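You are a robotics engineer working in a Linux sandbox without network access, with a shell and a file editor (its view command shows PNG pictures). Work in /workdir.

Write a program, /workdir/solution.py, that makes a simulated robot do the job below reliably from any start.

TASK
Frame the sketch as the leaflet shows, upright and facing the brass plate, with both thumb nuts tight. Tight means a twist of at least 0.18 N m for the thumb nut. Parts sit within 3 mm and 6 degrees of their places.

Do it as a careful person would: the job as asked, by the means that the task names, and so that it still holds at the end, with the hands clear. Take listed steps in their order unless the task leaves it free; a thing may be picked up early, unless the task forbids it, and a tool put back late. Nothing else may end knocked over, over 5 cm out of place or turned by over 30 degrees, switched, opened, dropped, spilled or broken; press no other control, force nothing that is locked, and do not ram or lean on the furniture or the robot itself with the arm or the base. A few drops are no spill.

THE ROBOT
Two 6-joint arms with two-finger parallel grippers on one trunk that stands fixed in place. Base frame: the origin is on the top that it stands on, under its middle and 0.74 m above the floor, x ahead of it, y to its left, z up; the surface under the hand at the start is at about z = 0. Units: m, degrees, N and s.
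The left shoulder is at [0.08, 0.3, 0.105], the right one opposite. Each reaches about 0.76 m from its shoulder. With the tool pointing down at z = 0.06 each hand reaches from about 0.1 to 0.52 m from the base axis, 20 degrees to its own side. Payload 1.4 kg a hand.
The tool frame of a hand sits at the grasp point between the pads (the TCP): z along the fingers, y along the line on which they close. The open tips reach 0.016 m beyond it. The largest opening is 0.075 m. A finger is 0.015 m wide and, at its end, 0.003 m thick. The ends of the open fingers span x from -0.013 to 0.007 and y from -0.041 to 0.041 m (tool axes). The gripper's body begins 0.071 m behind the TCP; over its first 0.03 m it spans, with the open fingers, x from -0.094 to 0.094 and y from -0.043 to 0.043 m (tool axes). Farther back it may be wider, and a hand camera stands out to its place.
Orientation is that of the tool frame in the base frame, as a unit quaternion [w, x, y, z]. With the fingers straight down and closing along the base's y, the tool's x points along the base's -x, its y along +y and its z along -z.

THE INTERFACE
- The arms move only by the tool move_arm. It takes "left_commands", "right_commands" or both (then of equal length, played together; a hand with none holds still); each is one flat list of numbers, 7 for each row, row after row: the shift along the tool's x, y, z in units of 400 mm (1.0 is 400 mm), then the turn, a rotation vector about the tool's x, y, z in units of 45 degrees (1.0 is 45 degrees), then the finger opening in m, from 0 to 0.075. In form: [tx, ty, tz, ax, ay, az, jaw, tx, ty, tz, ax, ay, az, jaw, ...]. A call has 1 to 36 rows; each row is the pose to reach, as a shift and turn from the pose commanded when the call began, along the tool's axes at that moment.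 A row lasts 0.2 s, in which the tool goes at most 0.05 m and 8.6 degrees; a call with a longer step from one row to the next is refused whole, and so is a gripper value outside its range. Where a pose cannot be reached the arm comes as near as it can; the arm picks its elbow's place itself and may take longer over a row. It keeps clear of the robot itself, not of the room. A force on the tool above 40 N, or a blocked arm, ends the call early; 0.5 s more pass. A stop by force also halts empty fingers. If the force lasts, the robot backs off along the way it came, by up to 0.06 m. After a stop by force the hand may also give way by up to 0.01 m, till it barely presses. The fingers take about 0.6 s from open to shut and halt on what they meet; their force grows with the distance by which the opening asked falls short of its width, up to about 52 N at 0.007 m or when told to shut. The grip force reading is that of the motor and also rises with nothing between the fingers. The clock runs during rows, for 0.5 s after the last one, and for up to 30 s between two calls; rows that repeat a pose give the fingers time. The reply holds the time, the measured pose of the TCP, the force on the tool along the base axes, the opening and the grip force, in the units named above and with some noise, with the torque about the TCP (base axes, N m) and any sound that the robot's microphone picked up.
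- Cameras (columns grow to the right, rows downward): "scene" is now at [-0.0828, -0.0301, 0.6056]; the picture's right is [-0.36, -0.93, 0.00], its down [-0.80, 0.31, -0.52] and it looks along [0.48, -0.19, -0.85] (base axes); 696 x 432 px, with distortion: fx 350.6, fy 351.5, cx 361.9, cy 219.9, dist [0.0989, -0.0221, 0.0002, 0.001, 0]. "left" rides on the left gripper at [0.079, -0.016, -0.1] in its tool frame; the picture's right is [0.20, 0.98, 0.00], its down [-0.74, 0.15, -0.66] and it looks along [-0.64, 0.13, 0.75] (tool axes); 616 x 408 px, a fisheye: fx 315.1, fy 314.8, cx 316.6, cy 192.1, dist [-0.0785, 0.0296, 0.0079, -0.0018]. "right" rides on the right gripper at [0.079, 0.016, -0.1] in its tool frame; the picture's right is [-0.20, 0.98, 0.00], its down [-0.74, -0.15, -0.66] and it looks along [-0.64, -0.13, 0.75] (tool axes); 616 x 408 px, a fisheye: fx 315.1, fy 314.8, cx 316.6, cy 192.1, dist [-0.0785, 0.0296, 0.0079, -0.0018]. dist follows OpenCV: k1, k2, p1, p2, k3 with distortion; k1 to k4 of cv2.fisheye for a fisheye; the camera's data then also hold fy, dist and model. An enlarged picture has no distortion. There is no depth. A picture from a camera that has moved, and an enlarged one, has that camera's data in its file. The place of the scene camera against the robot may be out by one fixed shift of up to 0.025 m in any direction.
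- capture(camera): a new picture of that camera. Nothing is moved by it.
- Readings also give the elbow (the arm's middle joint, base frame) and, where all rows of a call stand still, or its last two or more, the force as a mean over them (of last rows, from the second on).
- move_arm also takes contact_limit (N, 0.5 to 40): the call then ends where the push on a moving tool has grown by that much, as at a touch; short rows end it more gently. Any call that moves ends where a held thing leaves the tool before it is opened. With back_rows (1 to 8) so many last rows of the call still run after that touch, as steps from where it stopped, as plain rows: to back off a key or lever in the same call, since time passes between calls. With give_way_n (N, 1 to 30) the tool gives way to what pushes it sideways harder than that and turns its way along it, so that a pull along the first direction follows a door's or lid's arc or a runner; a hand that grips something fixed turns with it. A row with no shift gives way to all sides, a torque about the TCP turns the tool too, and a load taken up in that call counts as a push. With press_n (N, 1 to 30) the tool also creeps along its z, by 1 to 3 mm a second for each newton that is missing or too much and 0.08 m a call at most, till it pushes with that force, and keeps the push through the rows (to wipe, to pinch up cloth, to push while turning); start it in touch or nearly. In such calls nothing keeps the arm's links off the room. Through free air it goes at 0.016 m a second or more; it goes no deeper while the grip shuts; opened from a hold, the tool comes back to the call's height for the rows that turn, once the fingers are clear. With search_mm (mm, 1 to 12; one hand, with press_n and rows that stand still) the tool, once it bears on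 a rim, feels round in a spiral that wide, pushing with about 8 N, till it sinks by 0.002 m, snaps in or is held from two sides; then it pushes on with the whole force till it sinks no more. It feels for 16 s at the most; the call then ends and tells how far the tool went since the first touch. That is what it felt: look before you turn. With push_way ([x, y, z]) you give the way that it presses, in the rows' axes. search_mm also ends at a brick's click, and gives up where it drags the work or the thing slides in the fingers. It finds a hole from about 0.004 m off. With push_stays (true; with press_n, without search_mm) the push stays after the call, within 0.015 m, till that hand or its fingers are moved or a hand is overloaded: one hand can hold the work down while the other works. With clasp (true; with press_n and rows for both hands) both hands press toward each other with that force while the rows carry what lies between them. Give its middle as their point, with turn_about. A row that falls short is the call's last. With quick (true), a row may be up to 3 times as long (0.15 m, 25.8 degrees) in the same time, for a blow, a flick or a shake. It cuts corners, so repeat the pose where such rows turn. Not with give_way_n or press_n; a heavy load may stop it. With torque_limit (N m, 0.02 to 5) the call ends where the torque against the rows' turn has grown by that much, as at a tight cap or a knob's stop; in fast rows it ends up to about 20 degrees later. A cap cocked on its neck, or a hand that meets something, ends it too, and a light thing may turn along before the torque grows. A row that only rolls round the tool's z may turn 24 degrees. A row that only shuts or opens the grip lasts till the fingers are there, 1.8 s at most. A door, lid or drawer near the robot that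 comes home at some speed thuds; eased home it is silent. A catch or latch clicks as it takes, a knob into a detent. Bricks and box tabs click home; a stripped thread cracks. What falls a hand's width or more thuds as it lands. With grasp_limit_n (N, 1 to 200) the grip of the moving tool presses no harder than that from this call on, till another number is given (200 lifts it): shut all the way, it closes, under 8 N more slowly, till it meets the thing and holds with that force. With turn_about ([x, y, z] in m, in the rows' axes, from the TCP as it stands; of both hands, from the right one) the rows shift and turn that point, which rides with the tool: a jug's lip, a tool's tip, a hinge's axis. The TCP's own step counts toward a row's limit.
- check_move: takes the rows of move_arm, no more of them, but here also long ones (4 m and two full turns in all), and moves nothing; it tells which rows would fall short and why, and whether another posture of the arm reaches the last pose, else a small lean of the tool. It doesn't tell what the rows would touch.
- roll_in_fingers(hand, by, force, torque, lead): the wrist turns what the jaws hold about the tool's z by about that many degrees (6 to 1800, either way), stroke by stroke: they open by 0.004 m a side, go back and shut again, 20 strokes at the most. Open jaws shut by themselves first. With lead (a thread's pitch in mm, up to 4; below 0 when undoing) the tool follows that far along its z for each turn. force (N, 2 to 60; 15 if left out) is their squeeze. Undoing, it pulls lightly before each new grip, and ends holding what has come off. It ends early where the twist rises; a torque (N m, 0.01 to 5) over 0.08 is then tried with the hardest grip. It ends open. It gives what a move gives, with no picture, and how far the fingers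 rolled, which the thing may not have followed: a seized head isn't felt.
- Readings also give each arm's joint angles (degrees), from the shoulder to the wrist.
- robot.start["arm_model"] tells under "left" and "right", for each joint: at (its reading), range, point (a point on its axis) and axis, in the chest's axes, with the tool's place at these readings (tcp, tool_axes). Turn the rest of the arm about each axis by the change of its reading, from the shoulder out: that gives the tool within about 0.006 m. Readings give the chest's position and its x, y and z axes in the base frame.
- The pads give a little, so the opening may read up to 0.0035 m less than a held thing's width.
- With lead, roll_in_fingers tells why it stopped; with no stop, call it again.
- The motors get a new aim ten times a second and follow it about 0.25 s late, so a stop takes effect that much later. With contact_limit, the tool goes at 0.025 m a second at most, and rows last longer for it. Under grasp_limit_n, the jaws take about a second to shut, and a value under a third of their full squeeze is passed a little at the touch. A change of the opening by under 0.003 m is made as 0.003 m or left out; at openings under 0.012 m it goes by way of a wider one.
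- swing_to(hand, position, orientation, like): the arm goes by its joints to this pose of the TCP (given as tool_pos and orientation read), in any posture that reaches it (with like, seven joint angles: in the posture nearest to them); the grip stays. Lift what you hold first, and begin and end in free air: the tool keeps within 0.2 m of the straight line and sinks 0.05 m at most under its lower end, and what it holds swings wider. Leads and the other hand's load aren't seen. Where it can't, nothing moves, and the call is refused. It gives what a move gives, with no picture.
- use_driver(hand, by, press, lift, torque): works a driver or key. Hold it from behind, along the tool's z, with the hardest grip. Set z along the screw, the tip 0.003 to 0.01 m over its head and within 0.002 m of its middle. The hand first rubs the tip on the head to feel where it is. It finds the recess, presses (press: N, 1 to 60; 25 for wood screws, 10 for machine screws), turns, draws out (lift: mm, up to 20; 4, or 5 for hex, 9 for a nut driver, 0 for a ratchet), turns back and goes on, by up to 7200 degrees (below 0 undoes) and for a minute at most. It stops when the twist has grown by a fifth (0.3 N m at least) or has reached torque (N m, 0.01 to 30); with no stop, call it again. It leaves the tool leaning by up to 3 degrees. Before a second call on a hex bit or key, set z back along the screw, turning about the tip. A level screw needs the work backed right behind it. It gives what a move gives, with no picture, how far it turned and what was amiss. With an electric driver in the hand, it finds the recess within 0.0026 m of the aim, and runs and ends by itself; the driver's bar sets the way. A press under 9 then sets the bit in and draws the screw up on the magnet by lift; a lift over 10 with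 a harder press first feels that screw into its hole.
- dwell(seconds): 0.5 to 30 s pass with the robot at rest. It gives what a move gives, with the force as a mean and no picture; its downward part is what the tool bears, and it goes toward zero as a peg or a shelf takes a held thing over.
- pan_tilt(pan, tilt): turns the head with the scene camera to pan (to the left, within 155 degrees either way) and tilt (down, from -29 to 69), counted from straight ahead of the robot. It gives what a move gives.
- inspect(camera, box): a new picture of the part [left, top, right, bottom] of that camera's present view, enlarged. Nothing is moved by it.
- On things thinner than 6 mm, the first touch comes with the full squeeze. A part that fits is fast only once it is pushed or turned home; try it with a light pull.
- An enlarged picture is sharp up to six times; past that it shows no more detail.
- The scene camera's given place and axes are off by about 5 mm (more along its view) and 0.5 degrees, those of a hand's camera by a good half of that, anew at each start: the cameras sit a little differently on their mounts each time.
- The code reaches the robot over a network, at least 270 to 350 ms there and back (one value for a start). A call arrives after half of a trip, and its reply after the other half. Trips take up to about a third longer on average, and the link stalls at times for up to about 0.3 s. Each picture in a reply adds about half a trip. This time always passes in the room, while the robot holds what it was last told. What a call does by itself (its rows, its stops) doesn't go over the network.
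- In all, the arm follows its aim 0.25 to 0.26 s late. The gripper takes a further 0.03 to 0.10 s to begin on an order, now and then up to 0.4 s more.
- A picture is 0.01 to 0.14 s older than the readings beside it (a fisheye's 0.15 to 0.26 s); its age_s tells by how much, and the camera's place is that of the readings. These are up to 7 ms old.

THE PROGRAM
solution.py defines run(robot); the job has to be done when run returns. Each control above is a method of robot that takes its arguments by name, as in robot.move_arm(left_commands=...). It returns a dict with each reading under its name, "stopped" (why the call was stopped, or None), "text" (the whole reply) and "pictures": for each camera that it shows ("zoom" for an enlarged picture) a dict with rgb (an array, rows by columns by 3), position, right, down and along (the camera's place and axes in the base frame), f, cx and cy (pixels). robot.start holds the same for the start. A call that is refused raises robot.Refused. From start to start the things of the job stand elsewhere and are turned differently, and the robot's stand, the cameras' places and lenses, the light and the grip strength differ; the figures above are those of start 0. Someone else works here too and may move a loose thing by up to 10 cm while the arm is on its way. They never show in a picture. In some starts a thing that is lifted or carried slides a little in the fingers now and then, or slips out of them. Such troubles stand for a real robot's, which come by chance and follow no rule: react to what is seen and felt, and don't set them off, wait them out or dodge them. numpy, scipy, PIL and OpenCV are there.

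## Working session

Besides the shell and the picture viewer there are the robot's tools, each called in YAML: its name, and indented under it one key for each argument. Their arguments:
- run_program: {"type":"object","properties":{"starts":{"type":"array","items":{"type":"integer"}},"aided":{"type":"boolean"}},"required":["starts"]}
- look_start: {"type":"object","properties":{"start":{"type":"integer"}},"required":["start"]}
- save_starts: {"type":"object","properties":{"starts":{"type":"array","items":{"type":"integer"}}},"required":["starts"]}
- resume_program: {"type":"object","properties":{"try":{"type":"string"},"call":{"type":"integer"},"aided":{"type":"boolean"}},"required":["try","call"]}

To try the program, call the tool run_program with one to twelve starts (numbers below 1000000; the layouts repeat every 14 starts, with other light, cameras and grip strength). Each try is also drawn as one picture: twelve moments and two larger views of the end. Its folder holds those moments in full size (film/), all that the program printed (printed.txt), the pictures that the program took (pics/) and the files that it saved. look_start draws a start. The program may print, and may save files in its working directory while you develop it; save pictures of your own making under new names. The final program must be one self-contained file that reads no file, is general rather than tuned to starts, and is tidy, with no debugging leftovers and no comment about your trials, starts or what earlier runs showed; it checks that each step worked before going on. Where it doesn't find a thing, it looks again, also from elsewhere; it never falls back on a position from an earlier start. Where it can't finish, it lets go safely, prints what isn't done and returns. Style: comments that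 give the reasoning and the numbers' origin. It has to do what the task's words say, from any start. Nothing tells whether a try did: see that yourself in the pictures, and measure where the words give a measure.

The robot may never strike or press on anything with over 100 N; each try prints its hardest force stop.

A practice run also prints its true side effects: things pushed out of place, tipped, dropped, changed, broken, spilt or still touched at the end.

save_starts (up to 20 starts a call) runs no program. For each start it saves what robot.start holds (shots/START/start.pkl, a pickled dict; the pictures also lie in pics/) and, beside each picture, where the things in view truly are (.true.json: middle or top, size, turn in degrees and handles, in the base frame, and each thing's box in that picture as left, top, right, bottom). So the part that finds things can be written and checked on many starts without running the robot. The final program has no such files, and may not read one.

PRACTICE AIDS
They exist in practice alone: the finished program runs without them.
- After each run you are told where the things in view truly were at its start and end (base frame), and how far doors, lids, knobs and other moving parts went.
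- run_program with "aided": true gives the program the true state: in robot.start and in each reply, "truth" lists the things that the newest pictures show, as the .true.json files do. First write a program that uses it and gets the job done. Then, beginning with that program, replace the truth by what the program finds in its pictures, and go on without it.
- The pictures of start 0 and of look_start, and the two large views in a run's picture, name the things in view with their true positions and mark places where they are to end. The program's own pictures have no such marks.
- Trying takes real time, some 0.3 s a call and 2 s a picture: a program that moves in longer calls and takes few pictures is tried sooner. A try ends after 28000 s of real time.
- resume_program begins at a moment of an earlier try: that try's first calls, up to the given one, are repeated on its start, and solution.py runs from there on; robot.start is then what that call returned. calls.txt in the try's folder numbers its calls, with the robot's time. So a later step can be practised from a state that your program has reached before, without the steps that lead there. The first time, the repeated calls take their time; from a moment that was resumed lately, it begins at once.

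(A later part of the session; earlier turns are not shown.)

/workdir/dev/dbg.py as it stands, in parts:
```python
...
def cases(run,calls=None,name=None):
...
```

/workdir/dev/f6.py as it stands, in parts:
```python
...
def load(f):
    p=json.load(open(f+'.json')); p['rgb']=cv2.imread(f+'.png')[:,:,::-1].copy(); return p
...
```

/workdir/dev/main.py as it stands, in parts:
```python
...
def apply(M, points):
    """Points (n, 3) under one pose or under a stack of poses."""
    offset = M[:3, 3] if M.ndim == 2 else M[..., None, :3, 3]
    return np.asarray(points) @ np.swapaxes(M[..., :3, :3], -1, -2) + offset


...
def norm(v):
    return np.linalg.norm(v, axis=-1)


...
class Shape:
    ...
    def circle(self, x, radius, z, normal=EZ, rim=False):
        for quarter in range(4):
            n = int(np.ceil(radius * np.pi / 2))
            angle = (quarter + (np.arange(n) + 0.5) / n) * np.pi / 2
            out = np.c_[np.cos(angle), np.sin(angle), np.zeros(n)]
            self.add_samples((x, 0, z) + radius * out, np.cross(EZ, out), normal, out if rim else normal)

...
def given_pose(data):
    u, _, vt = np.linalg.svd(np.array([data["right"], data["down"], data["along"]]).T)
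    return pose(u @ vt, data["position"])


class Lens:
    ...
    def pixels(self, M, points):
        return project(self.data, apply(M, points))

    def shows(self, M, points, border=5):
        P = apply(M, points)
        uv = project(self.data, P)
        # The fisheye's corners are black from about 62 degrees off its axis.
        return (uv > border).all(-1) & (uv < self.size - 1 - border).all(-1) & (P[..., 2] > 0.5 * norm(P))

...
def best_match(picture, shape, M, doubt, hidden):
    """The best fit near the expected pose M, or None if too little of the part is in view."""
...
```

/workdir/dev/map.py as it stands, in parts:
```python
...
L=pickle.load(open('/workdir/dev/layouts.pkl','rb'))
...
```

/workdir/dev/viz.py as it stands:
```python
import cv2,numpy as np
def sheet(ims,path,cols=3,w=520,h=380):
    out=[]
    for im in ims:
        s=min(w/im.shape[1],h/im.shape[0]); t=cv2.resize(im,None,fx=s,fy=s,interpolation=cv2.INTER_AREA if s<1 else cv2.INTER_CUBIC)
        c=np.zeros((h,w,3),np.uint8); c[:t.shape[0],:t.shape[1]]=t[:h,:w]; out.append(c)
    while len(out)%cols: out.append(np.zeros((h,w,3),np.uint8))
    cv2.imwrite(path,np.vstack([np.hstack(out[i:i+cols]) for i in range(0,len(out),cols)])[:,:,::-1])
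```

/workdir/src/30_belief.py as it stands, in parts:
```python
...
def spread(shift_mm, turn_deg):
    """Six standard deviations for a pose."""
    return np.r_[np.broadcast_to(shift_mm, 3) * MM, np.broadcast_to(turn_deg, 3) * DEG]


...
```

```bash
cd /workdir; dev/ll 'STEP second' 028_start8 | tail -22; echo; dev/ll . 028_start0 | head -40; echo;  dev/ll . 028_start5 | head -60; echo; dev/ll . 028_start4 | head -34
```

```text
[93 118s] width 0.0238 55.5
[99 127s] on spot [ 0.4 -0.3  0.5] [ 0.   0.1 -0.1]
[102 129s] plan 0.6092320527984342 [ 0.  0. 82.] [-171.7    0.    54.1] None
[105 131s] down [-0.4  1.3 -0.5] [-0.  -0.1 -0.1]
[107 133s] width 0.0351 55.1
[115 142s]   settled [ 0.66 -0.95 -0.28] [ 0.7 -0.9 -0.3] [-0.2 -0.2 -0. ] [ 0.02 -0.17 -0.31 -0.02  0.13 -0.1 ]
[116 144s]   settled [-0.44 -0.62  0.68] [-0.4 -0.6  0.7] [-0.3 -0.1 -0.3] [-0.02 -0.2  -0.25 -0.02  0.13 -0.1 ]
[118 146s]   watched [-0.26 -0.63  0.64] [-0.3 -0.6  0.6] [-0.3 -0.  -0.2] [0.17 0.13 0.31 0.14 0.21 0.24]
[118 146s] before [ 0.54 -0.03  4.67]
[119 147s] dipped [-0.79 -1.22 -3.3 ] [-0.8 -1.2 -3.3] [ 0.9 -1.  -0. ]
[121 149s]   seen [-1.33 -1.43 -3.08] [-1.3 -1.4 -3.1] [ 0.9 -1.  -0.1]
[124 153s]   settled [ 0.04  0.68 -0.43] [ 0.   0.7 -0.4] [ 0.  -0.  -0.2] [ 0.03 -0.17 -0.31 -0.01  0.13 -0.11]
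[126 155s]   watched [ 0.36  0.79 -0.47] [ 0.4  0.8 -0.5] [-0.1  0.2 -0.1] [0.16 0.14 0.3  0.14 0.21 0.22]
[126 155s] before [1.15 1.37 3.53]
[127 156s] dipped [-0.5  -0.11 -8.34] [-0.5 -0.1 -8.4] [ 1.7 -1.6 -0.1]
[129 157s]   seen [-0.64 -0.06 -8.46] [-0.6 -0.1 -8.6] [ 1.7 -1.9 -0.1]
[130 158s] lowered to 70.0 [-0.4 -0.4  0.1] [ 0.1  0.  -0.2]
[132 161s] lowered to 15.0 [-0.5 -0.4  0.7] [ 0.   0.1 -0.1]
[134 163s] lowered to -2.0 [-0.6 -0.2  2. ] [ 0.1  0.1 -0.1]
[136 165s] pressed [-0.2  0.1  0.5] [ 0.1  0.1 -0.2]
[140 167s] seated [True, True] [ 0.   0.4 -2.4] [0.2 0.  0.6]
[140 167s] UNFINISHED the side doesn't sit right

[5 5s]   confirm scene base True [ 240. -140.    0.] [ 0.  0. 96.] rest [0. 0. 1.] e489/q0.67/s3/c0.94 e372/q0.60/s3/c0.92
[6 6s]   confirm scene top rail True [176. 104.   0.] [  0.   0. 174.] rest [0. 0. 1.] e701/q0.95/s0/c1.00
[17 15s]   confirm scene rack True [372. -72.   0.] [ 0.  0. 96.] rest [0. 0. 1.] e1255/q0.80/s0/c0.27
[18 20s]   confirm scene side True [ 148. -144.    0.] [ 0.  0. 36.] rest [-0.  1.  0.] e644/q0.90/s0/c0.99 e519/q0.57/s1/c1.00
[18 23s]   confirm scene side None [ 164. -452.    0.] [ 0.  0. 90.] rest [0. 0. 1.] 
[19 24s]   confirm scene thumb nut True [ 360. -300.    0.] [ 0.  0. 45.] rest [0. 0. 1.] e158/q0.83/s0/c1.00
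[20 25s]   confirm scene thumb nut True [ 108. -112.    0.] [ 0.  0. 45.] rest [0. 0. 1.] e254/q0.93/s0/c1.00
[20 28s]   confirm scene side None [ 164. -452.    0.] [ 0.  0. 90.] rest [0. 0. 1.] 
[20 28s]   confirm scene side None [ 144. -460.    0.] [ 0.  0. 24.] rest [-0.  1.  0.] 
[21 36s]   confirm scene side False [324. 296.   0.] [0. 0. 0.] rest [0. 0. 1.] e-195/q0.26/s2/c0.52 e-214/q0.27/s4/c0.56 e-221/q0.26/s4/c0.63 e-226/q0.26/s2/c0.55
[23 47s]   confirm right side True [ 164. -452.    0.] [ 0.  0. 90.] rest [0. 0. 1.] e1495/q0.79/s4/c0.90 e1073/q0.69/s7/c0.89 e881/q0.78/s4/c0.89 e717/q0.59/s13/c0.89
[23 47s]    at base [ 243.6 -137.1   10. ] yaw -88.3 up [-0. -0.  1.]
[23 47s]    at rack [372.  -71.9  12. ] yaw -83.1 up [-0. -0.  1.]
[23 47s]    at top rail [177.4 104.6   7. ] yaw 172.4 up [0. 0. 1.]
[23 47s]    at side [ 146.1 -143.6   18. ] yaw 126.7 up [-0.  1.  0.]
[23 47s]    at side [ 164.8 -452.5   51. ] yaw -72.0 up [-0.  0.  1.]
[23 47s]    at thumb nut [ 359.1 -300.9    9. ] yaw 46.9 up [0. 0. 1.]
[23 47s]    at thumb nut [ 108.  -112.5    9. ] yaw 49.2 up [-0. -0.  1.]
[23 47s]    at sketch [414.2 -66.8  52.9] yaw -83.1 up [-0.   -0.05  1.  ]
[23 47s]    at mount [374.5 -71.6  52.9] yaw -83.1 up [-0.   -0.05  1.  ]
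[23 47s]    at pane [334.8 -76.4  52.9] yaw -83.1 up [-0.   -0.05  1.  ]
[23 47s]    cal [ 0.23  0.1   0.06 -3.35 -3.1   1.62] [ 0.    0.03  0.    0.01 -0.06  0.  ] [-15.08  -7.08  -3.34  -0.41  -0.93  -0.04] [-0.15 -1.39 -2.17 -0.08 -0.38 -0.29] [ -1.33  -7.5  -
[23 47s] CHECKPOINT survey
[23 47s] STEP base
[29 57s] TROUBLE there is no good place to build the frame
[37 65s] TROUBLE there is no good place to build the frame
[45 72s] TROUBLE there is no good place to build the frame
[53 79s] TROUBLE there is no good place to build the frame
[61 86s] TROUBLE there is no good place to build the frame
[69 94s] TROUBLE there is no good place to build the frame
[69 94s] UNFINISHED too many setbacks

[4 3s]   confirm scene base None [ 268. -216.    0.] [  0.   0. 126.] rest [0. 0. 1.] 
[5 5s]   confirm scene top rail True [236.  48.   0.] [0. 0. 0.] rest [0. 0. 1.] e363/q0.71/s4/c1.00
[15 12s]   confirm scene base True [ 220. -288.    0.] [0. 0. 0.] rest [0. 0. 1.] e846/q0.95/s1/c0.94 e729/q0.95/s1/c0.87
[17 14s]   confirm scene rack True [ 324. -128.    0.] [  0.   0. 102.] rest [0. 0. 1.] e1036/q0.75/s1/c0.29
[18 24s]   confirm scene side True [ 200. -116.    0.] [0. 0. 0.] rest [0. 0. 1.] e979/q0.89/s12/c1.00 e971/q0.89/s5/c1.00 e961/q0.89/s2/c1.00 e403/q0.73/s1/c0.97
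[18 26s]   confirm scene side None [ 308. -496.    0.] [0. 0. 0.] rest [0. 0. 1.] 
[19 28s]   confirm scene thumb nut True [ 404. -376.    0.] [ 0.  0. 45.] rest [0. 0. 1.] e121/q0.81/s0/c1.00
[19 28s]   confirm scene thumb nut None [ 104. -392.    0.] [ 0.  0. 45.] rest [0. 0. 1.] 
[19 31s]   confirm scene side None [ 312. -496.    0.] [  0.   0. 135.] rest [0. 0. 1.] 
[19 31s]   confirm scene side None [ 336. -524.    0.] [  0.   0. 132.] rest [-1.  0.  0.] 
[19 31s]   confirm scene side None [ 336. -524.    0.] [  0.   0. 132.] rest [ 1.  0. -0.] 
[19 31s]   confirm scene thumb nut None [ 104. -392.    0.] [ 0.  0. 45.] rest [0. 0. 1.] 
[21 42s]   confirm right side True [ 312. -496.    0.] [  0.   0. 135.] rest [0. 0. 1.] e949/q0.91/s3/c0.99 e888/q0.88/s8/c0.99 e635/q0.75/s2/c0.99 e565/q0.71/s7/c1.00
[23 44s]   confirm right thumb nut True [ 104. -388.    0.] [ 0.  0. 45.] rest [0. 0. 1.] e496/q0.77/s8/c1.00
[23 44s]    at base [ 222.9 -288.5   10. ] yaw 176.4 up [-0.  0.  1.]
[23 44s]    at rack [ 324.  -127.7   12. ] yaw -80.7 up [0. 0. 1.]
[23 44s]    at top rail [243.2  50.3   7. ] yaw 3.1 up [ 0. -0.  1.]
[23 44s]    at side [ 198.8 -115.7   51. ] yaw 34.4 up [-0.  0.  1.]
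[23 44s]    at side [ 313.2 -492.3   51. ] yaw 134.0 up [-0. -0.  1.]
[23 44s]    at thumb nut [ 402.7 -376.6    9. ] yaw 45.0 up [ 0. -0.  1.]
[23 44s]    at thumb nut [ 100.7 -391.2    9. ] yaw 56.2 up [0. 0. 1.]
[23 44s]    at sketch [ 366.  -120.9   52.9] yaw -80.7 up [ 0.   -0.05  1.  ]
[23 44s]    at mount [ 326.5 -127.3   52.9] yaw -80.7 up [ 0.   -0.05  1.  ]
[23 44s]    at pane [ 287.  -133.7   52.9] yaw -80.7 up [ 0.   -0.05  1.  ]
[23 44s]    cal [ 0.01  0.21  0.03 -0.95 -1.34  1.62] [ 0.   -0.06 -0.    0.18 -0.02  0.03] [-21.    -7.82  -0.09  -0.08  -0.68  -0.08] [ 0.91  0.19 -1.48 -0.36 -0.01 -0.03] [  4.17  -9.63 -
[23 44s] CHECKPOINT survey
[23 44s] STEP base
[29 50s] site 18.9 26.2 12.4 [127.2 -31.3   0. ] [  -0.   -0. -108.] 1
[33 62s] down [ 1.5 -1.5  3.1] [0.6 0.5 0.2]
[35 64s] width 0.0352 50.7
[41 71s] on spot [0.2 2.1 0. ] [ 0.2 -0.1 -0. ]
[44 74s] plan inf [-79.   0. 100.] [ 119.3 -119.3   15.7] (np.float64(9.86159800481309), '[-79.   0. 100.] [ 119.3 -119.3   15.7]', '[ 272.5 -307.4    0. ] [  0.   0. 150.]')
[48 80s] down [-0.9 -1.   1.8] [0.5 0.  0.2]
[50 81s] width 0.0051 51.0
[55 86s] on spot [2.3 1.5 1.2] [-0.2 -0.6  0. ]
[58 88s] plan 4.684542323518602 [ 79.   0. 100.] [119.3 119.3 -15.7] None
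[62 93s] down [0.2 1.2 0.9] [-0.3  0.1 -0.2]
[64 94s] width 0.0051 50.8
[69 102s]    see right base False n377 q0.27 s5 c0.81 [-0.   6.4 -0.4] [ 1.1  0.1 -0.1]
[70 103s]    see right base False n393 q0.39 s6 c0.65 [ 0.  20.1  0.7] [ 1.8  0.  -0.2]
[70 103s] TROUBLE the base isn't in the fingers as it was
[71 106s] site 13.9 24.3 8.1 [127.1 -30.9   0. ] [  -0.   -0. -108.] 0
[71 110s] plan inf [-79.   0. 100.] [ 119.3 -119.3   15.7] None
[71 110s] TROUBLE the base can't be taken so that it fits
[72 113s] site 14.0 24.3 8.1 [127.1 -30.9   0. ] [  -0.   -0. -108.] 0
[72 117s] plan inf [-79.   0. 100.] [ 119.3 -119.3   15.7] None
[72 117s] TROUBLE the base can't be taken so that it fits
[73 121s] site 13.9 24.3 8.1 [127.1 -30.9   0. ] [  -0.   -0. -108.] 0
[73 125s] plan inf [-79.   0. 100.] [ 119.3 -119.3   15.7] None
[73 125s] TROUBLE the base can't be taken so that it fits
[74 128s] site 13.9 24.3 8.1 [127.1 -30.9   0. ] [  -0.   -0. -108.] 0
[74 132s] plan inf [-79.   0. 100.] [ 119.3 -119.3   15.7] None
[74 132s] TROUBLE the base can't be taken so that it fits
[75 136s] site 13.9 24.3 8.1 [127.1 -30.9   0. ] [  -0.   -0. -108.] 0
[75 140s] plan inf [-79.   0. 100.] [ 119.3 -119.3   15.7] None
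[75 140s] TROUBLE the base can't be taken so that it fits
[75 140s] UNFINISHED too many setbacks

[5 5s]   confirm scene base True [ 196. -208.    0.] [ 0.  0. 90.] rest [0. 0. 1.] e1064/q0.90/s1/c0.65 e862/q0.82/s2/c0.67
[6 6s]   confirm scene top rail True [320. -16.   0.] [  0.   0. 114.] rest [0. 0. 1.] e632/q0.89/s0/c0.92
[17 15s]   confirm scene rack True [ 324. -336.    0.] [ 0.  0. 90.] rest [0. 0. 1.] e700/q0.73/s0/c0.47
[18 25s]   confirm scene side True [ 424. -212.    0.] [0. 0. 0.] rest [0. 0. 1.] e565/q0.88/s9/c1.00 e560/q0.88/s2/c1.00 e558/q0.88/s7/c1.00 e459/q0.60/s2/c1.00
[19 36s]   confirm scene side True [   0. -388.    0.] [0. 0. 0.] rest [0. 0. 1.] e971/q0.91/s3/c1.00 e884/q0.91/s7/c1.00 e526/q0.77/s3/c0.98 e454/q0.73/s6/c0.99
[19 36s]   confirm scene thumb nut None [ 280. -484.    0.] [ 0.  0. 45.] rest [0. 0. 1.] 
[19 36s]   confirm scene thumb nut None [ 280. -484.    0.] [ 0.  0. 45.] rest [0. 0. 1.] 
[19 37s]   confirm scene thumb nut None [ 280. -484.    0.] [ 0.  0. 45.] rest [0. 0. 1.] 
[19 37s]   confirm scene thumb nut None [ 176. -388.    0.] [ 0.  0. 45.] rest [0. 0. 1.] 
[19 37s]   confirm scene thumb nut None [ 280. -484.    0.] [ 0.  0. 45.] rest [0. 0. 1.] 
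[19 37s]   confirm scene thumb nut None [ 176. -388.    0.] [ 0.  0. 45.] rest [0. 0. 1.] 
[21 39s]   confirm right thumb nut True [ 280. -484.    0.] [ 0.  0. 45.] rest [0. 0. 1.] e490/q0.80/s1/c1.00
[23 41s]   confirm right thumb nut True [ 176. -392.    0.] [ 0.  0. 45.] rest [0. 0. 1.] e285/q0.63/s1/c0.84
[23 41s]    at base [ 195.  -206.6   10. ] yaw -91.1 up [-0. -0.  1.]
[23 41s]    at rack [ 324.9 -335.4   12. ] yaw -89.0 up [0. 0. 1.]
[23 41s]    at top rail [320.9 -16.2   7. ] yaw 114.6 up [-0. -0.  1.]
[23 41s]    at side [ 420.4 -211.5   51. ] yaw -141.3 up [-0.  0.  1.]
[23 41s]    at side [   2.2 -394.    51. ] yaw -155.4 up [0. 0. 1.]
[23 41s]    at thumb nut [ 281.1 -480.2    9. ] yaw 41.0 up [ 0. -0.  1.]
[23 41s]    at thumb nut [ 175.9 -396.2    9. ] yaw 47.3 up [ 0. -0.  1.]
[23 41s]    at sketch [ 367.4 -334.7   52.9] yaw -89.0 up [ 0.   -0.05  1.  ]
[23 41s]    at mount [ 327.4 -335.4   52.9] yaw -89.0 up [ 0.   -0.05  1.  ]
[23 41s]    at pane [ 287.4 -336.    52.9] yaw -89.0 up [ 0.   -0.05  1.  ]
[23 41s]    cal [-0.12  0.   -0.16 -0.46 -0.12 -1.07] [ 0.   -0.02 -0.    0.04  0.02 -0.  ] [-4.19  9.44 -1.69 -0.19 -0.94 -0.01] [ 0.84  0.8  -0.09 -0.01  0.02 -0.04] [ -1.11  -2.1  -17.31 
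[23 41s] CHECKPOINT survey
[23 41s] STEP base
[28 47s] TROUBLE there is no good place to build the frame
[35 56s] TROUBLE there is no good place to build the frame
[42 62s] TROUBLE there is no good place to build the frame
[49 68s] TROUBLE there is no good place to build the frame
[56 76s] TROUBLE there is no good place to build the frame
[63 82s] TROUBLE there is no good place to build the frame
[63 82s] UNFINISHED too many setbacks
```

```bash
cd /workdir && cat dev/map.py dev/k3.py dev/t11.py; python -c "
import pickle;L=pickle.load(open('dev/layouts.pkl','rb'));print(type(L),len(L));print(L[0])" | cut -c1-1500; dev/v 028_start5 4 400 0063 0066 0067 0069 0070
```

```text
import pickle,numpy as np,cv2,sys
sys.path.insert(0,'/workdir/dev')
from viz import sheet
L=pickle.load(open('/workdir/dev/layouts.pkl','rb'))
def px(p): return (int(170-p[1]*450),int(290-p[0]*450))
ims=[]
for k in range(14):
    im=np.full((330,450,3),240,np.uint8)
    for t in L[k]:
        c=np.array(t['centre'][:2]); s=t['size']; a=np.radians(t['yaw'])
        l,w=s[0],s[1]
        if t['tilt']>45: l,w=s[2],s[0]; a+=np.pi/2
        u=np.array([np.cos(a),np.sin(a)]); v=np.array([-u[1],u[0]])
        P=np.array([px(c+i*u*l/2+j*v*w/2) for i,j in((1,1),(1,-1),(-1,-1),(-1,1))])
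        col={'frame base':(60,60,90),'frame side':(200,60,0),'top rail':(150,90,0),'thumb nut':(220,180,0)}.get(t['name'],(0,150,0))
        cv2.polylines(im,[P],True,col,2)
        if t['name']=='frame base': cv2.circle(im,px(c-v*.03),4,(220,180,0),-1)
        if t['name']=='frame side' and t['tilt']<45: cv2.line(im,px(c),px(c-u*.03),(255,0,0),1)
    cv2.circle(im,px((.06,-.3)),int(.058*450),(0,0,0),1);cv2.circle(im,px((.06,-.3)),int(.275*450),(180,180,180),1); cv2.circle(im,px((0,0)),int(.058*450),(0,0,0),1)
    cv2.putText(im,str(k),(5,20),0,.7,(0,0,0),2); ims.append(im)
sheet(ims,'/tmp/a.png',4,450,330)
from k2 import *
ts=range(-80,81,5)
def bar(f): 
    return ''.join((lambda m:'#' if m>6 else '+' if m>2 else '.' if m>-2 else ' ')(f(t)) for t in ts)
print(' '*22,''.join('|' if t%20==0 else ' ' for t in ts))
for i in range(14):
    o=layout(i); (c,y),=o['frame base']; B=T(rz(y),[c[0],c[1],0])
    (c2,y2),=o['ball and cone sketch']; S=T(rz(y2),[c2[0],c2[1],.005])
    print('---',i,c[:2],y)
    for h in ('right','left'):
        for name,X,zs in (('rack',S,(0,.03)),('base',B,(.02,.122))):
            s=[bar(lambda t:min(marg(X@T(rz(a)@ry(t)@DOWN,[0,0,z+.09]),h) for z in zs)) for a in (0,180)]
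            if h=='right' or '#' in ''.join(s): print(f'{h:6s}{name:16s}',s[0],'|',s[1],'|')
import sys; sys.path.insert(0,'/workdir/dev')
from harness import *; from dbg import *
ims=[]
for call,name,p,sh,M,S,h in cases('020',None,'base'):
    m=best_match(p,sh,M,S+np.diag(spread(1,1)**2),h)
    if m is None or len(m.points)<300: continue
    for e in(1,-1):
        tip=np.array([[e*.079,0,.145]])
        if p.shows(m.M,tip,25)[0] and not h(apply(m.M,tip+[0,0,.002]))[0]:
            u=p.pixels(m.M,tip)[0]; k=8; r=int(np.clip(.014*p.data['f']/norm(apply(m.M,tip))[0],12,45))
            if r<14: continue
            o=np.round(u).astype(int)-r
            if (o<0).any(): continue
            c=cv2.resize(p.data['rgb'][o[1]:o[1]+2*r,o[0]:o[0]+2*r],None,fx=k,fy=k,interpolation=cv2.INTER_CUBIC); c=np.clip(c*1.8,0,255).astype(np.uint8)
            a=np.linspace(0,6.28,16)
            for z,rad,col in((.145,.0019,(255,0,0)),(.143,.0019,(0,255,0)),(.131,.003,(0,0,255))):
                for v in p.pixels(m.M,np.c_[e*.079+rad*np.cos(a),rad*np.sin(a),a*0+z]): cv2.circle(c,tuple(np.round((v-o+.5)*k).astype(int).tolist()),2,col,-1)
            cv2.putText(c,str(call),(4,22),0,.8,(255,255,0),2); ims.append(c)
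print(len(ims)); sheet(ims[:10],'/tmp/a.png',5,300,300)
<class 'dict'> 14
[{'name': 'frame base', 'centre': [0.248, -0.14, 0.073], 'size': [0.21, 0.08, 0.145], 'yaw': -89.0, 'tilt': 0, 'foot_top_z': [0.0, 0.145]}, {'name': 'frame side', 'centre': [0.163, -0.452, 0.051], 'size': [0.024, 0.036, 0.102], 'yaw': -73.0, 'tilt': 0, 'foot_top_z': [0.0, 0.102]}, {'name': 'frame side', 'centre': [0.151, -0.144, 0.018], 'size': [0.024, 0.036, 0.102], 'yaw': 126.0, 'tilt': 90, 'foot_top_z': [0.0, 0.036]}, {'name': 'ball and cone sketch', 'centre': [0.419, -0.072, 0.053], 'size': [0.14, 0.003, 0.096], 'yaw': -84.0, 'tilt': 3, 'foot_top_z': [0.005, 0.101], 'box': [-21, 72, 19, 115]}, {'name': 'window mount', 'centre': [0.379, -0.076, 0.053], 'size': [0.14, 0.003, 0.096], 'yaw': -84.0, 'tilt': 3, 'foot_top_z': [0.005, 0.101], 'box': [-9, 39, 7, 55]}, {'name': 'acrylic pane', 'centre': [0.34, -0.08, 0.053], 'size': [0.14, 0.003, 0.096], 'yaw': -84.0, 'tilt': 3, 'foot_top_z': [0.005, 0.101]}, {'name': 'top rail', 'centre': [0.186, 0.103, 0.007], 'size': [0.184, 0.036, 0.014], 'yaw': -9.0, 'tilt': 0, 'foot_top_z': [0.0, 0.014], 'box': [38, -114, 120, -48]}, {'name': 'thumb nut', 'centre': [0.113, -0.113, 0.009], 'size': [0.026, 0.026, 0.018], 'yaw': -145.0, 'tilt': 0, 'foot_top_z': [0.0, 0.018]}, {'name': 'thumb nut', 'centre': [0.361, -0.305, 0.009], 'size': [0.026, 0.026, 0.018], 'yaw': 15.0, 'tilt': 0, 'foot_top_z': [0.0, 0.018]}, {'name': 'manikin chest', 'centre': [0.351, 0.31, 0.05], 'size': [0.094, 0.034, 0.071], 'yaw': -90.0, 'tilt': 0, 'foot_top_z': [0.014,
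4
```

View /tmp/a.png

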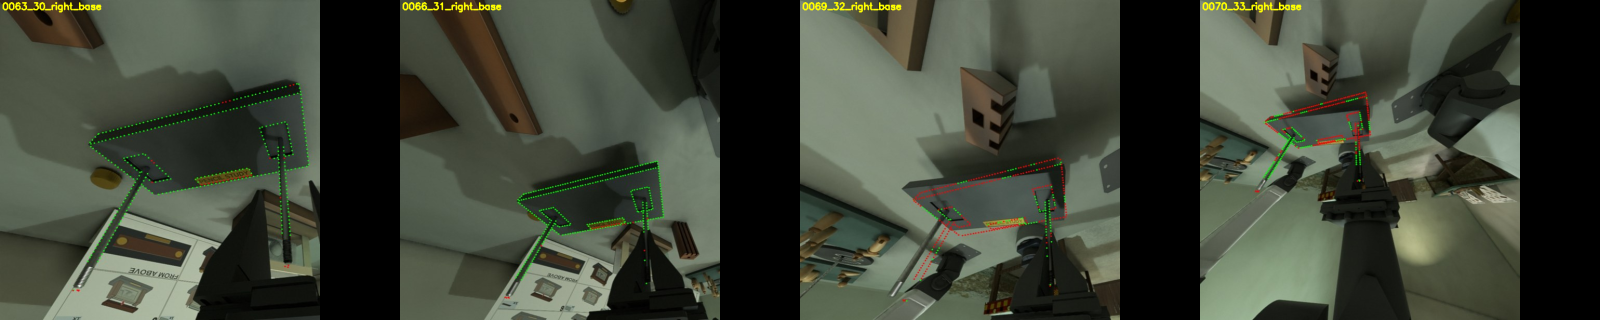

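```bash
cd /workdir && cat > dev/t12.py <<'EOF'
import sys; sys.path.insert(0,'/workdir/dev')
from harness import *; from dbg import *
ims=[]
import itertools
for call,name,p,sh,M,S,h in itertools.chain(cases('028_start5',None,'base'),cases('028_start8',range(0,70),'base')):
    if abs(p.data['position'][2]-.6)<.08: continue
    m=best_match(p,sh,M,S+np.diag(spread(1,1)**2),h)
    if m is None or len(m.points)<200 or m.quality<.7: continue
    for e in(1,-1):
        tip=np.array([[e*.079,0,.145]])
        if p.shows(m.M,tip,25)[0] and not h(apply(m.M,tip+[0,0,.002]))[0]:
            u=p.pixels(m.M,tip)[0]; k=8; r=int(np.clip(.012*p.data['f']/norm(apply(m.M,tip))[0],12,45))
            if r<14: continue
            o=np.round(u).astype(int)-r
            if (o<0).any(): continue
            c=cv2.resize(p.data['rgb'][o[1]:o[1]+2*r,o[0]:o[0]+2*r],None,fx=k,fy=k,interpolation=cv2.INTER_CUBIC); c=np.clip(c*1.5,0,255).astype(np.uint8)
            a=np.linspace(0,6.28,16)
            for z,rad,col in((.1473,.0019,(255,0,0)),(.145,.0019,(0,255,0)),(.131,.003,(0,0,255))):
                for v in p.pixels(m.M,np.c_[e*.079+rad*np.cos(a),rad*np.sin(a),a*0+z]): cv2.circle(c,tuple(np.round((v-o+.5)*k).astype(int).tolist()),2,col,-1)
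            cv2.putText(c,str(call),(4,22),0,.8,(255,255,0),2); ims.append(c)
print(len(ims)); sheet(ims[:12],'/tmp/a.png',6,260,260)
EOF
python dev/t12.py
```

```text
23
```

View /tmp/a.png

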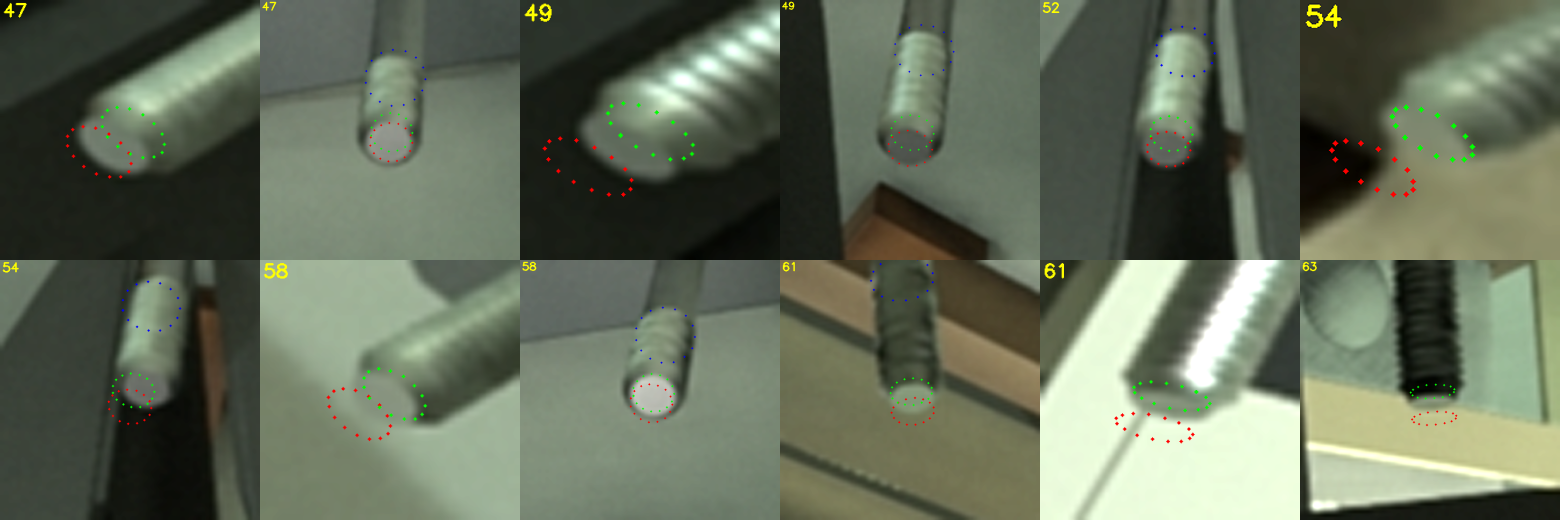

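```bash
cd /workdir && wc -l src/*.py && cat src/00_head.py src/10_geometry.py src/20_shapes.py
```

```text
   11 src/00_head.py
  151 src/10_geometry.py
  183 src/20_shapes.py
  153 src/30_belief.py
  270 src/40_pictures.py
  190 src/50_arm.py
  202 src/60_scene.py
  253 src/70_plans.py
  242 src/80_handling.py
  245 src/90_job.py
 1900 total
"""Assembles the standing frame."""

import functools
import itertools
from dataclasses import dataclass

import cv2
import numpy as np
from scipy.ndimage import gaussian_filter1d
from scipy.spatial.distance import cdist
from scipy.spatial.transform import Rotation
# ---------------------------------------------------------------- poses
# Metres and radians throughout. A pose is a 4x4 matrix; most helpers take stacks of them.

MM, DEG = 1e-3, np.pi / 180
EX, EY, EZ = np.eye(3)


def pose(R=np.eye(3), p=(0, 0, 0)):
    M = np.eye(4)
    M[:3, :3], M[:3, 3] = R, p
    return M


def shift(x=0.0, y=0.0, z=0.0):
    return pose(p=(x, y, z))


def spin(axis, angle):
    """Turn about x, y or z (axis 0, 1, 2); the angle may be an array."""
    angle = np.asarray(angle, float)
    M = np.tile(np.eye(4), angle.shape + (1, 1))
    i, j = (axis + 1) % 3, (axis + 2) % 3
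    M[..., i, i] = M[..., j, j] = np.cos(angle)
    M[..., j, i] = np.sin(angle)
    M[..., i, j] = -M[..., j, i]
    return M


def inv(M):
    out = np.zeros_like(M)
    out[..., :3, :3] = np.swapaxes(M[..., :3, :3], -1, -2)
    out[..., :3, 3] = -np.einsum("...ji,...j->...i", M[..., :3, :3], M[..., :3, 3])
    out[..., 3, 3] = 1
    return out


def apply(M, points):
    """Points (n, 3) under one pose or under a stack of poses."""
    offset = M[:3, 3] if M.ndim == 2 else M[..., None, :3, 3]
    return np.asarray(points) @ np.swapaxes(M[..., :3, :3], -1, -2) + offset


def step(d):
    """The pose of a small move d = (shift, rotation vector)."""
    return pose(Rotation.from_rotvec(d[3:]).as_matrix(), d[:3])


def unstep(M):
    return np.r_[M[:3, 3], Rotation.from_matrix(M[:3, :3]).as_rotvec()]


def between(A, B, fractions):
    d = unstep(inv(A) @ B)
    return np.array([A @ step(d * f) for f in fractions])


def adjoint(M):
    """Takes small moves in the axes of M to moves in the axes that M is given in."""
    R, out = M[:3, :3], np.zeros((6, 6))
    out[:3, :3] = out[3:, 3:] = R
    out[:3, 3:] = np.cross(M[:3, 3], R.T).T
    return out


def on_table(x, y, yaw):
    return shift(x, y) @ spin(2, yaw)


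def heading(v):
    return np.arctan2(v[..., 1], v[..., 0])


def wrap(angle):
    return (angle + np.pi) % (2 * np.pi) - np.pi


def norm(v):
    return np.linalg.norm(v, axis=-1)


def box_corners(lo, hi):
    return np.array(list(itertools.product(*zip(lo, hi))), float)


# ---------------------------------------------------------------- the arm's geometry
# Link lengths and ranges are those of robot.start["arm_model"], with the joints renamed
# (turn, shoulder, elbow, wrist pitch, wrist yaw, roll) and the left arm's mirrored signs undone.

FOOT = {"left": (0.06, 0.3, 0.105), "right": (0.06, -0.3, 0.105)}
LINKS = [((0, 0, 0), 2), ((0.02, 0, 0), 1), ((0, 0, 0.264), 1),
         ((-0.06, 0, 0.245), 1), ((0, 0, 0.074), 0), ((0, 0, 0), 2)]
TCP = np.array([0.044, 0, 0.1663])
Q_LOW = np.array([-148, -88, 26, -88, -88, -118]) * DEG   # elbow: 12 degrees short of straight
Q_HIGH = np.array([148, 118, 175, 88, 88, 118]) * DEG
DOWN = spin(1, np.pi)                                     # fingers down, the camera toward -x


def link_frames(hand, q):
    """Frames of the six links and of the tool, (..., 7, 4, 4)."""
    q, M, frames = np.asarray(q), shift(*FOOT[hand]), []
    for i, (offset, axis) in enumerate(LINKS):
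        M = M @ shift(*offset) @ spin(axis, q[..., i])
        frames.append(M)
    return np.stack(frames + [M @ shift(*TCP)], -3)


def forward(hand, q):
    return link_frames(hand, q)[..., 6, :, :]


def inverse(hand, M):
    """Joint angles (elbow up) for tool poses; out of reach gives a straight elbow, which is out of range."""
    wrist = M[..., :3, 3] - M[..., :3, :3] @ TCP - FOOT[hand]
    turn = heading(wrist)
    R = spin(2, -turn) @ M
    pitch = np.arctan2(R[..., 0, 2], R[..., 2, 2]) % (2 * np.pi)
    yaw = np.arcsin(np.clip(-R[..., 1, 2], -1, 1))
    roll = np.arctan2(R[..., 1, 0], R[..., 1, 1])
    out = norm(wrist[..., :2]) - 0.02 - 0.074 * np.sin(pitch)
    up = wrist[..., 2] - 0.074 * np.cos(pitch)
    a, b = 0.264, np.hypot(0.245, 0.06)
    bend = np.arccos(np.clip((out ** 2 + up ** 2 - a * a - b * b) / (2 * a * b), -1, 1))
    shoulder = np.arctan2(out, up) - np.arctan2(b * np.sin(bend), a + b * np.cos(bend))
    elbow = bend + np.arctan2(0.06, 0.245)
    return np.stack([turn, shoulder, elbow, pitch - shoulder - elbow, yaw, roll], -1)


def range_left(q):
    """How far the tightest joint is from its end."""
    return np.minimum(q - Q_LOW, Q_HIGH - q).min(-1)


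def joint_axes(frames):
    return np.stack([frames[..., i, :3, axis] for i, (_, axis) in enumerate(LINKS)], -2)


def joint_twists(frames):
    """6x6: how each joint moves what lies beyond it, as a small move about the origin."""
    axes = joint_axes(frames)
    return np.hstack([np.cross(frames[:6, :3, 3], axes), axes]).T


def gravity_load(frames):
    """Rough torque of the arm's own weight on each joint (N m); only its trend matters."""
    places, axes = frames[..., :3, 3], joint_axes(frames)
    load = np.zeros(axes.shape[:-1])
    for link, mass in ((1, 1.4), (2, 1.0), (3, 0.8), (5, 0.9)):
        middle = (places[..., link, :] + places[..., link + 1, :]) / 2
        torque = np.cross(middle[..., None, :] - places[..., :link + 1, :], -9.81 * mass * EZ)
        load[..., :link + 1] += (torque * axes[..., :link + 1, :]).sum(-1)
    return load
# ---------------------------------------------------------------- the parts' shapes
# Sizes in millimetres, measured from close pictures. Each part's origin is the middle of its foot.

class Shape:
    """What a part looks like (its edges, a sample every millimetre) and the boxes that it fills."""

    def __init__(self, colour):
        self.colour = colour
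        self.samples = np.zeros((0, 13))   # point, direction, the two faces' normals, number of the edge
        self.rounds = []                   # upright cylinders, whose outline depends on the view
        self.boxes = []
        self.hull = []                     # fewer boxes, to keep clear of
        self.brass_marks = []              # points that tell its front from its back
        self.rests = [np.eye(4)]           # the ways in which it can lie on the table
        self.twins = [np.eye(4)]           # the turns that leave it as good as it was
        self.turn_symmetry = 2             # how often it looks the same in a full turn

    def add_samples(self, points, directions, one, other):
        columns = np.broadcast_arrays(np.asarray(points) * MM, directions, one, other)
        number = np.full((len(points), 1), len(self.samples))
        self.samples = np.vstack([self.samples, np.hstack([*columns, number])])

    def edge(self, a, b, one, other):
        a, b = np.array(a, float), np.array(b, float)
        n = max(1, round(norm(b - a)))
        self.add_samples(a + np.outer((np.arange(n) + 0.5) / n, b - a), (b - a) / norm(b - a), one, other)

    def line_loop(self, corners, normal):
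        for a, b in zip(corners, corners[1:] + corners[:1]):
            self.edge(a, b, normal, normal)

    def rectangle(self, x0, x1, y0, y1, z, normal=EZ):
        self.line_loop([(x0, y0, z), (x1, y0, z), (x1, y1, z), (x0, y1, z)], normal)

    def circle(self, x, radius, z, normal=EZ, rim=False):
        for quarter in range(4):
            n = int(np.ceil(radius * np.pi / 2))
            angle = (quarter + (np.arange(n) + 0.5) / n) * np.pi / 2
            out = np.c_[np.cos(angle), np.sin(angle), np.zeros(n)]
            self.add_samples((x, 0, z) + radius * out, np.cross(EZ, out), normal, out if rim else normal)

    def prism(self, outline, foot, top):
        """The outline runs anticlockwise. Inside corners lie in the dark and are left out."""
        corners, height = np.c_[outline, np.full(len(outline), foot)], top - foot
        runs = np.roll(corners, -1, 0) - corners
        normals = np.cross(runs / norm(runs)[:, None], EZ)
        for i, (a, run) in enumerate(zip(corners, runs)):
            self.edge(a, a + run, normals[i], -EZ)
            self.edge(a + height * EZ, a + run + height * EZ, normals[i], EZ)
            if np.cross(normals[i - 1], normals[i])[2] > 0:
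                self.edge(a, a + height * EZ, normals[i - 1], normals[i])

    def fill(self, lo, hi):
        self.boxes.append(np.array([lo, hi], float) * MM)

    def block(self, length, width, height, bevel=0.0):
        x, y = length / 2, width / 2
        self.prism([(-x, -y), (x, -y), (x, y), (-x, y)], bevel, height)
        self.set_size(length, width, height)

    def set_size(self, *size):
        self.size = np.array(size) * MM
        self.hull.append(np.array([self.size * (-0.5, -0.5, 0), self.size * (0.5, 0.5, 1)]))

    def corners(self):
        return box_corners(*self.hull[0])

    def skin(self):
        """Points on the hull, at most 15 mm apart."""
        points = []
        for lo, hi in self.hull:
            steps = [np.linspace(a, b, int((b - a) / (15 * MM)) + 2) for a, b in zip(lo, hi)]
            grid = np.array(list(itertools.product(*steps)))
            points.append(grid[((grid == lo) | (grid == hi)).any(1)])
        return np.vstack(points)

    def edges_from(self, eye):
        """The samples on edges that face the eye, which is given in the part's axes."""
        towards = eye - self.samples[:, :3]
        facing = np.maximum((towards * self.samples[:, 6:9]).sum(1), (towards * self.samples[:, 9:12]).sum(1))
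        found = [self.samples[facing > 0]]
        for x, radius, z0, z1 in self.rounds:
            away = eye[:2] - (x * MM, 0)
            for side in (-1, 1):
                angle = heading(away) + side * np.arccos(min(1, radius * MM / norm(away)))
                outline = np.zeros((round(z1 - z0), 13))
                outline[:, :2] = np.array([x + radius * np.cos(angle), radius * np.sin(angle)]) * MM
                outline[:, 2] = (z0 + 0.5 + np.arange(len(outline))) * MM
                outline[:, 5], outline[:, 12] = 1, -len(found)
                found.append(outline)
        return np.vstack(found)


ROD_X, ROD_TOP = 79 * MM, 147 * MM
BASE_TOP, POCKET_FLOOR, SIDE_TOP = 20 * MM, 16 * MM, 118 * MM
HOLE_X = 3 * MM            # a side's hole lies this far behind its middle
GROOVE_PITCH = 11.2 * MM
SLOT_PITCH, SLOT_FLOOR = 40 * MM, 5 * MM


def base_shape():
    """The brass plate marks the front, which is toward -y."""
    shape = Shape("slate")
    shape.block(210, 80, 20, bevel=1.8)
    shape.fill((-105, -40, 1.8), (105, 40, 20))
    shape.rectangle(-35, 35, -37, -25, 20.6)
    shape.brass_marks = np.array([(x, -31, 20) for x in range(-30, 31, 5)]) * MM
    shape.turn_symmetry = 1
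    for side in (-1, 1):
        shape.rectangle(side * 63, side * 89, -19, 19, 20.1)
        shape.rounds.append((side * 79, 2.7, 24, 127))
        shape.circle(side * 79, 1.9, 147.3)
        shape.fill((side * 79 - 2.1, -2.1, 20), (side * 79 + 2.1, 2.1, 146))
        shape.hull.append(np.array([(side * 79 - 3, -3, 0), (side * 79 + 3, 3, 147)]) * MM)
    return shape


def side_shape():
    """The three grooves are on the face toward -x."""
    shape = Shape("wood")
    outline = [(12, -18), (12, 18), (-12, 18)]
    for y in (11.2, 0, -11.2):
        outline += [(-12, y + 2.25), (-5, y + 2.25), (-5, y - 2.25), (-12, y - 2.25)]
    shape.prism(outline + [(-12, -18)], 0, 102)
    shape.set_size(24, 36, 102)
    shape.turn_symmetry = 1
    shape.twins.append(shift(z=102 * MM) @ spin(0, np.pi))
    lying = spin(1, 90 * DEG) @ shift(z=-51 * MM)
    shape.rests += [shift(z=height * MM) @ spin(0, roll * DEG) @ lying for roll, height in ((90, 18), (0, 12), (180, 12))]
    shape.rectangle(-0.65, 6.65, -3.65, 3.65, 102)
    shape.rectangle(-0.65, 6.65, -3.65, 3.65, 0, -EZ)
    shape.fill((-5, -18, 0), (12, 18, 102))
    for y0, y1 in ((-18, -13.45), (-8.95, -2.25), (2.25, 8.95), (13.45, 18)):
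        shape.fill((-12, y0, 0), (-4, y1, 102))
    return shape


def rail_shape():
    shape = Shape("wood")
    shape.block(184, 36, 14)
    shape.fill((-92, -18, 0), (92, 18, 14))
    shape.twins.append(spin(2, np.pi))
    for x in (-79, 79):
        shape.circle(x, 4, 14)
        shape.circle(x, 4, 0, -EZ)
    return shape


def rack_shape():
    shape = Shape("wood")
    shape.block(160, 110, 24)
    shape.fill((-80, -55, 0), (80, 55, 24))
    for y in (-40, 0, 40):
        shape.rectangle(-71.5, 71.5, y - 2.4, y + 2.4, 24)
    return shape


def sheet_shape(colour, window=False):
    shape = Shape(colour)
    shape.block(140, 2.9, 96)
    strips = [(-70, 70, 0, 96)]
    if window:
        strips = [(-70, -50, 0, 96), (50, 70, 0, 96), (-70, 70, 0, 14), (-70, 70, 82, 96)]
        for side in (-1, 1):
            shape.line_loop([(x, side * 1.45, z) for x, z in ((-50, 14), (50, 14), (50, 82), (-50, 82))], side * EY)
    for x0, x1, z0, z1 in strips:
        shape.fill((x0, -1.45, z0), (x1, 1.45, z1))
    return shape


def nut_shape():
    shape = Shape("brass")
    shape.set_size(26, 26, 18)
    shape.turn_symmetry = 360
    shape.twins = list(spin(2, np.arange(0, 360, 15) * DEG))
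    shape.circle(0, 10.95, 18, rim=True)
    shape.circle(0, 12.8, 5, -EZ, rim=True)   # the knurl, which has a narrower collar under it
    shape.circle(0, 9.7, 0, -EZ, rim=True)
    shape.rounds.append((0, 12.8, 5, 16))
    for x, y in ((9, 9), (11.7, 5), (5, 11.7)):
        shape.fill((-x, -y, 5), (x, y, 16))
    return shape
```

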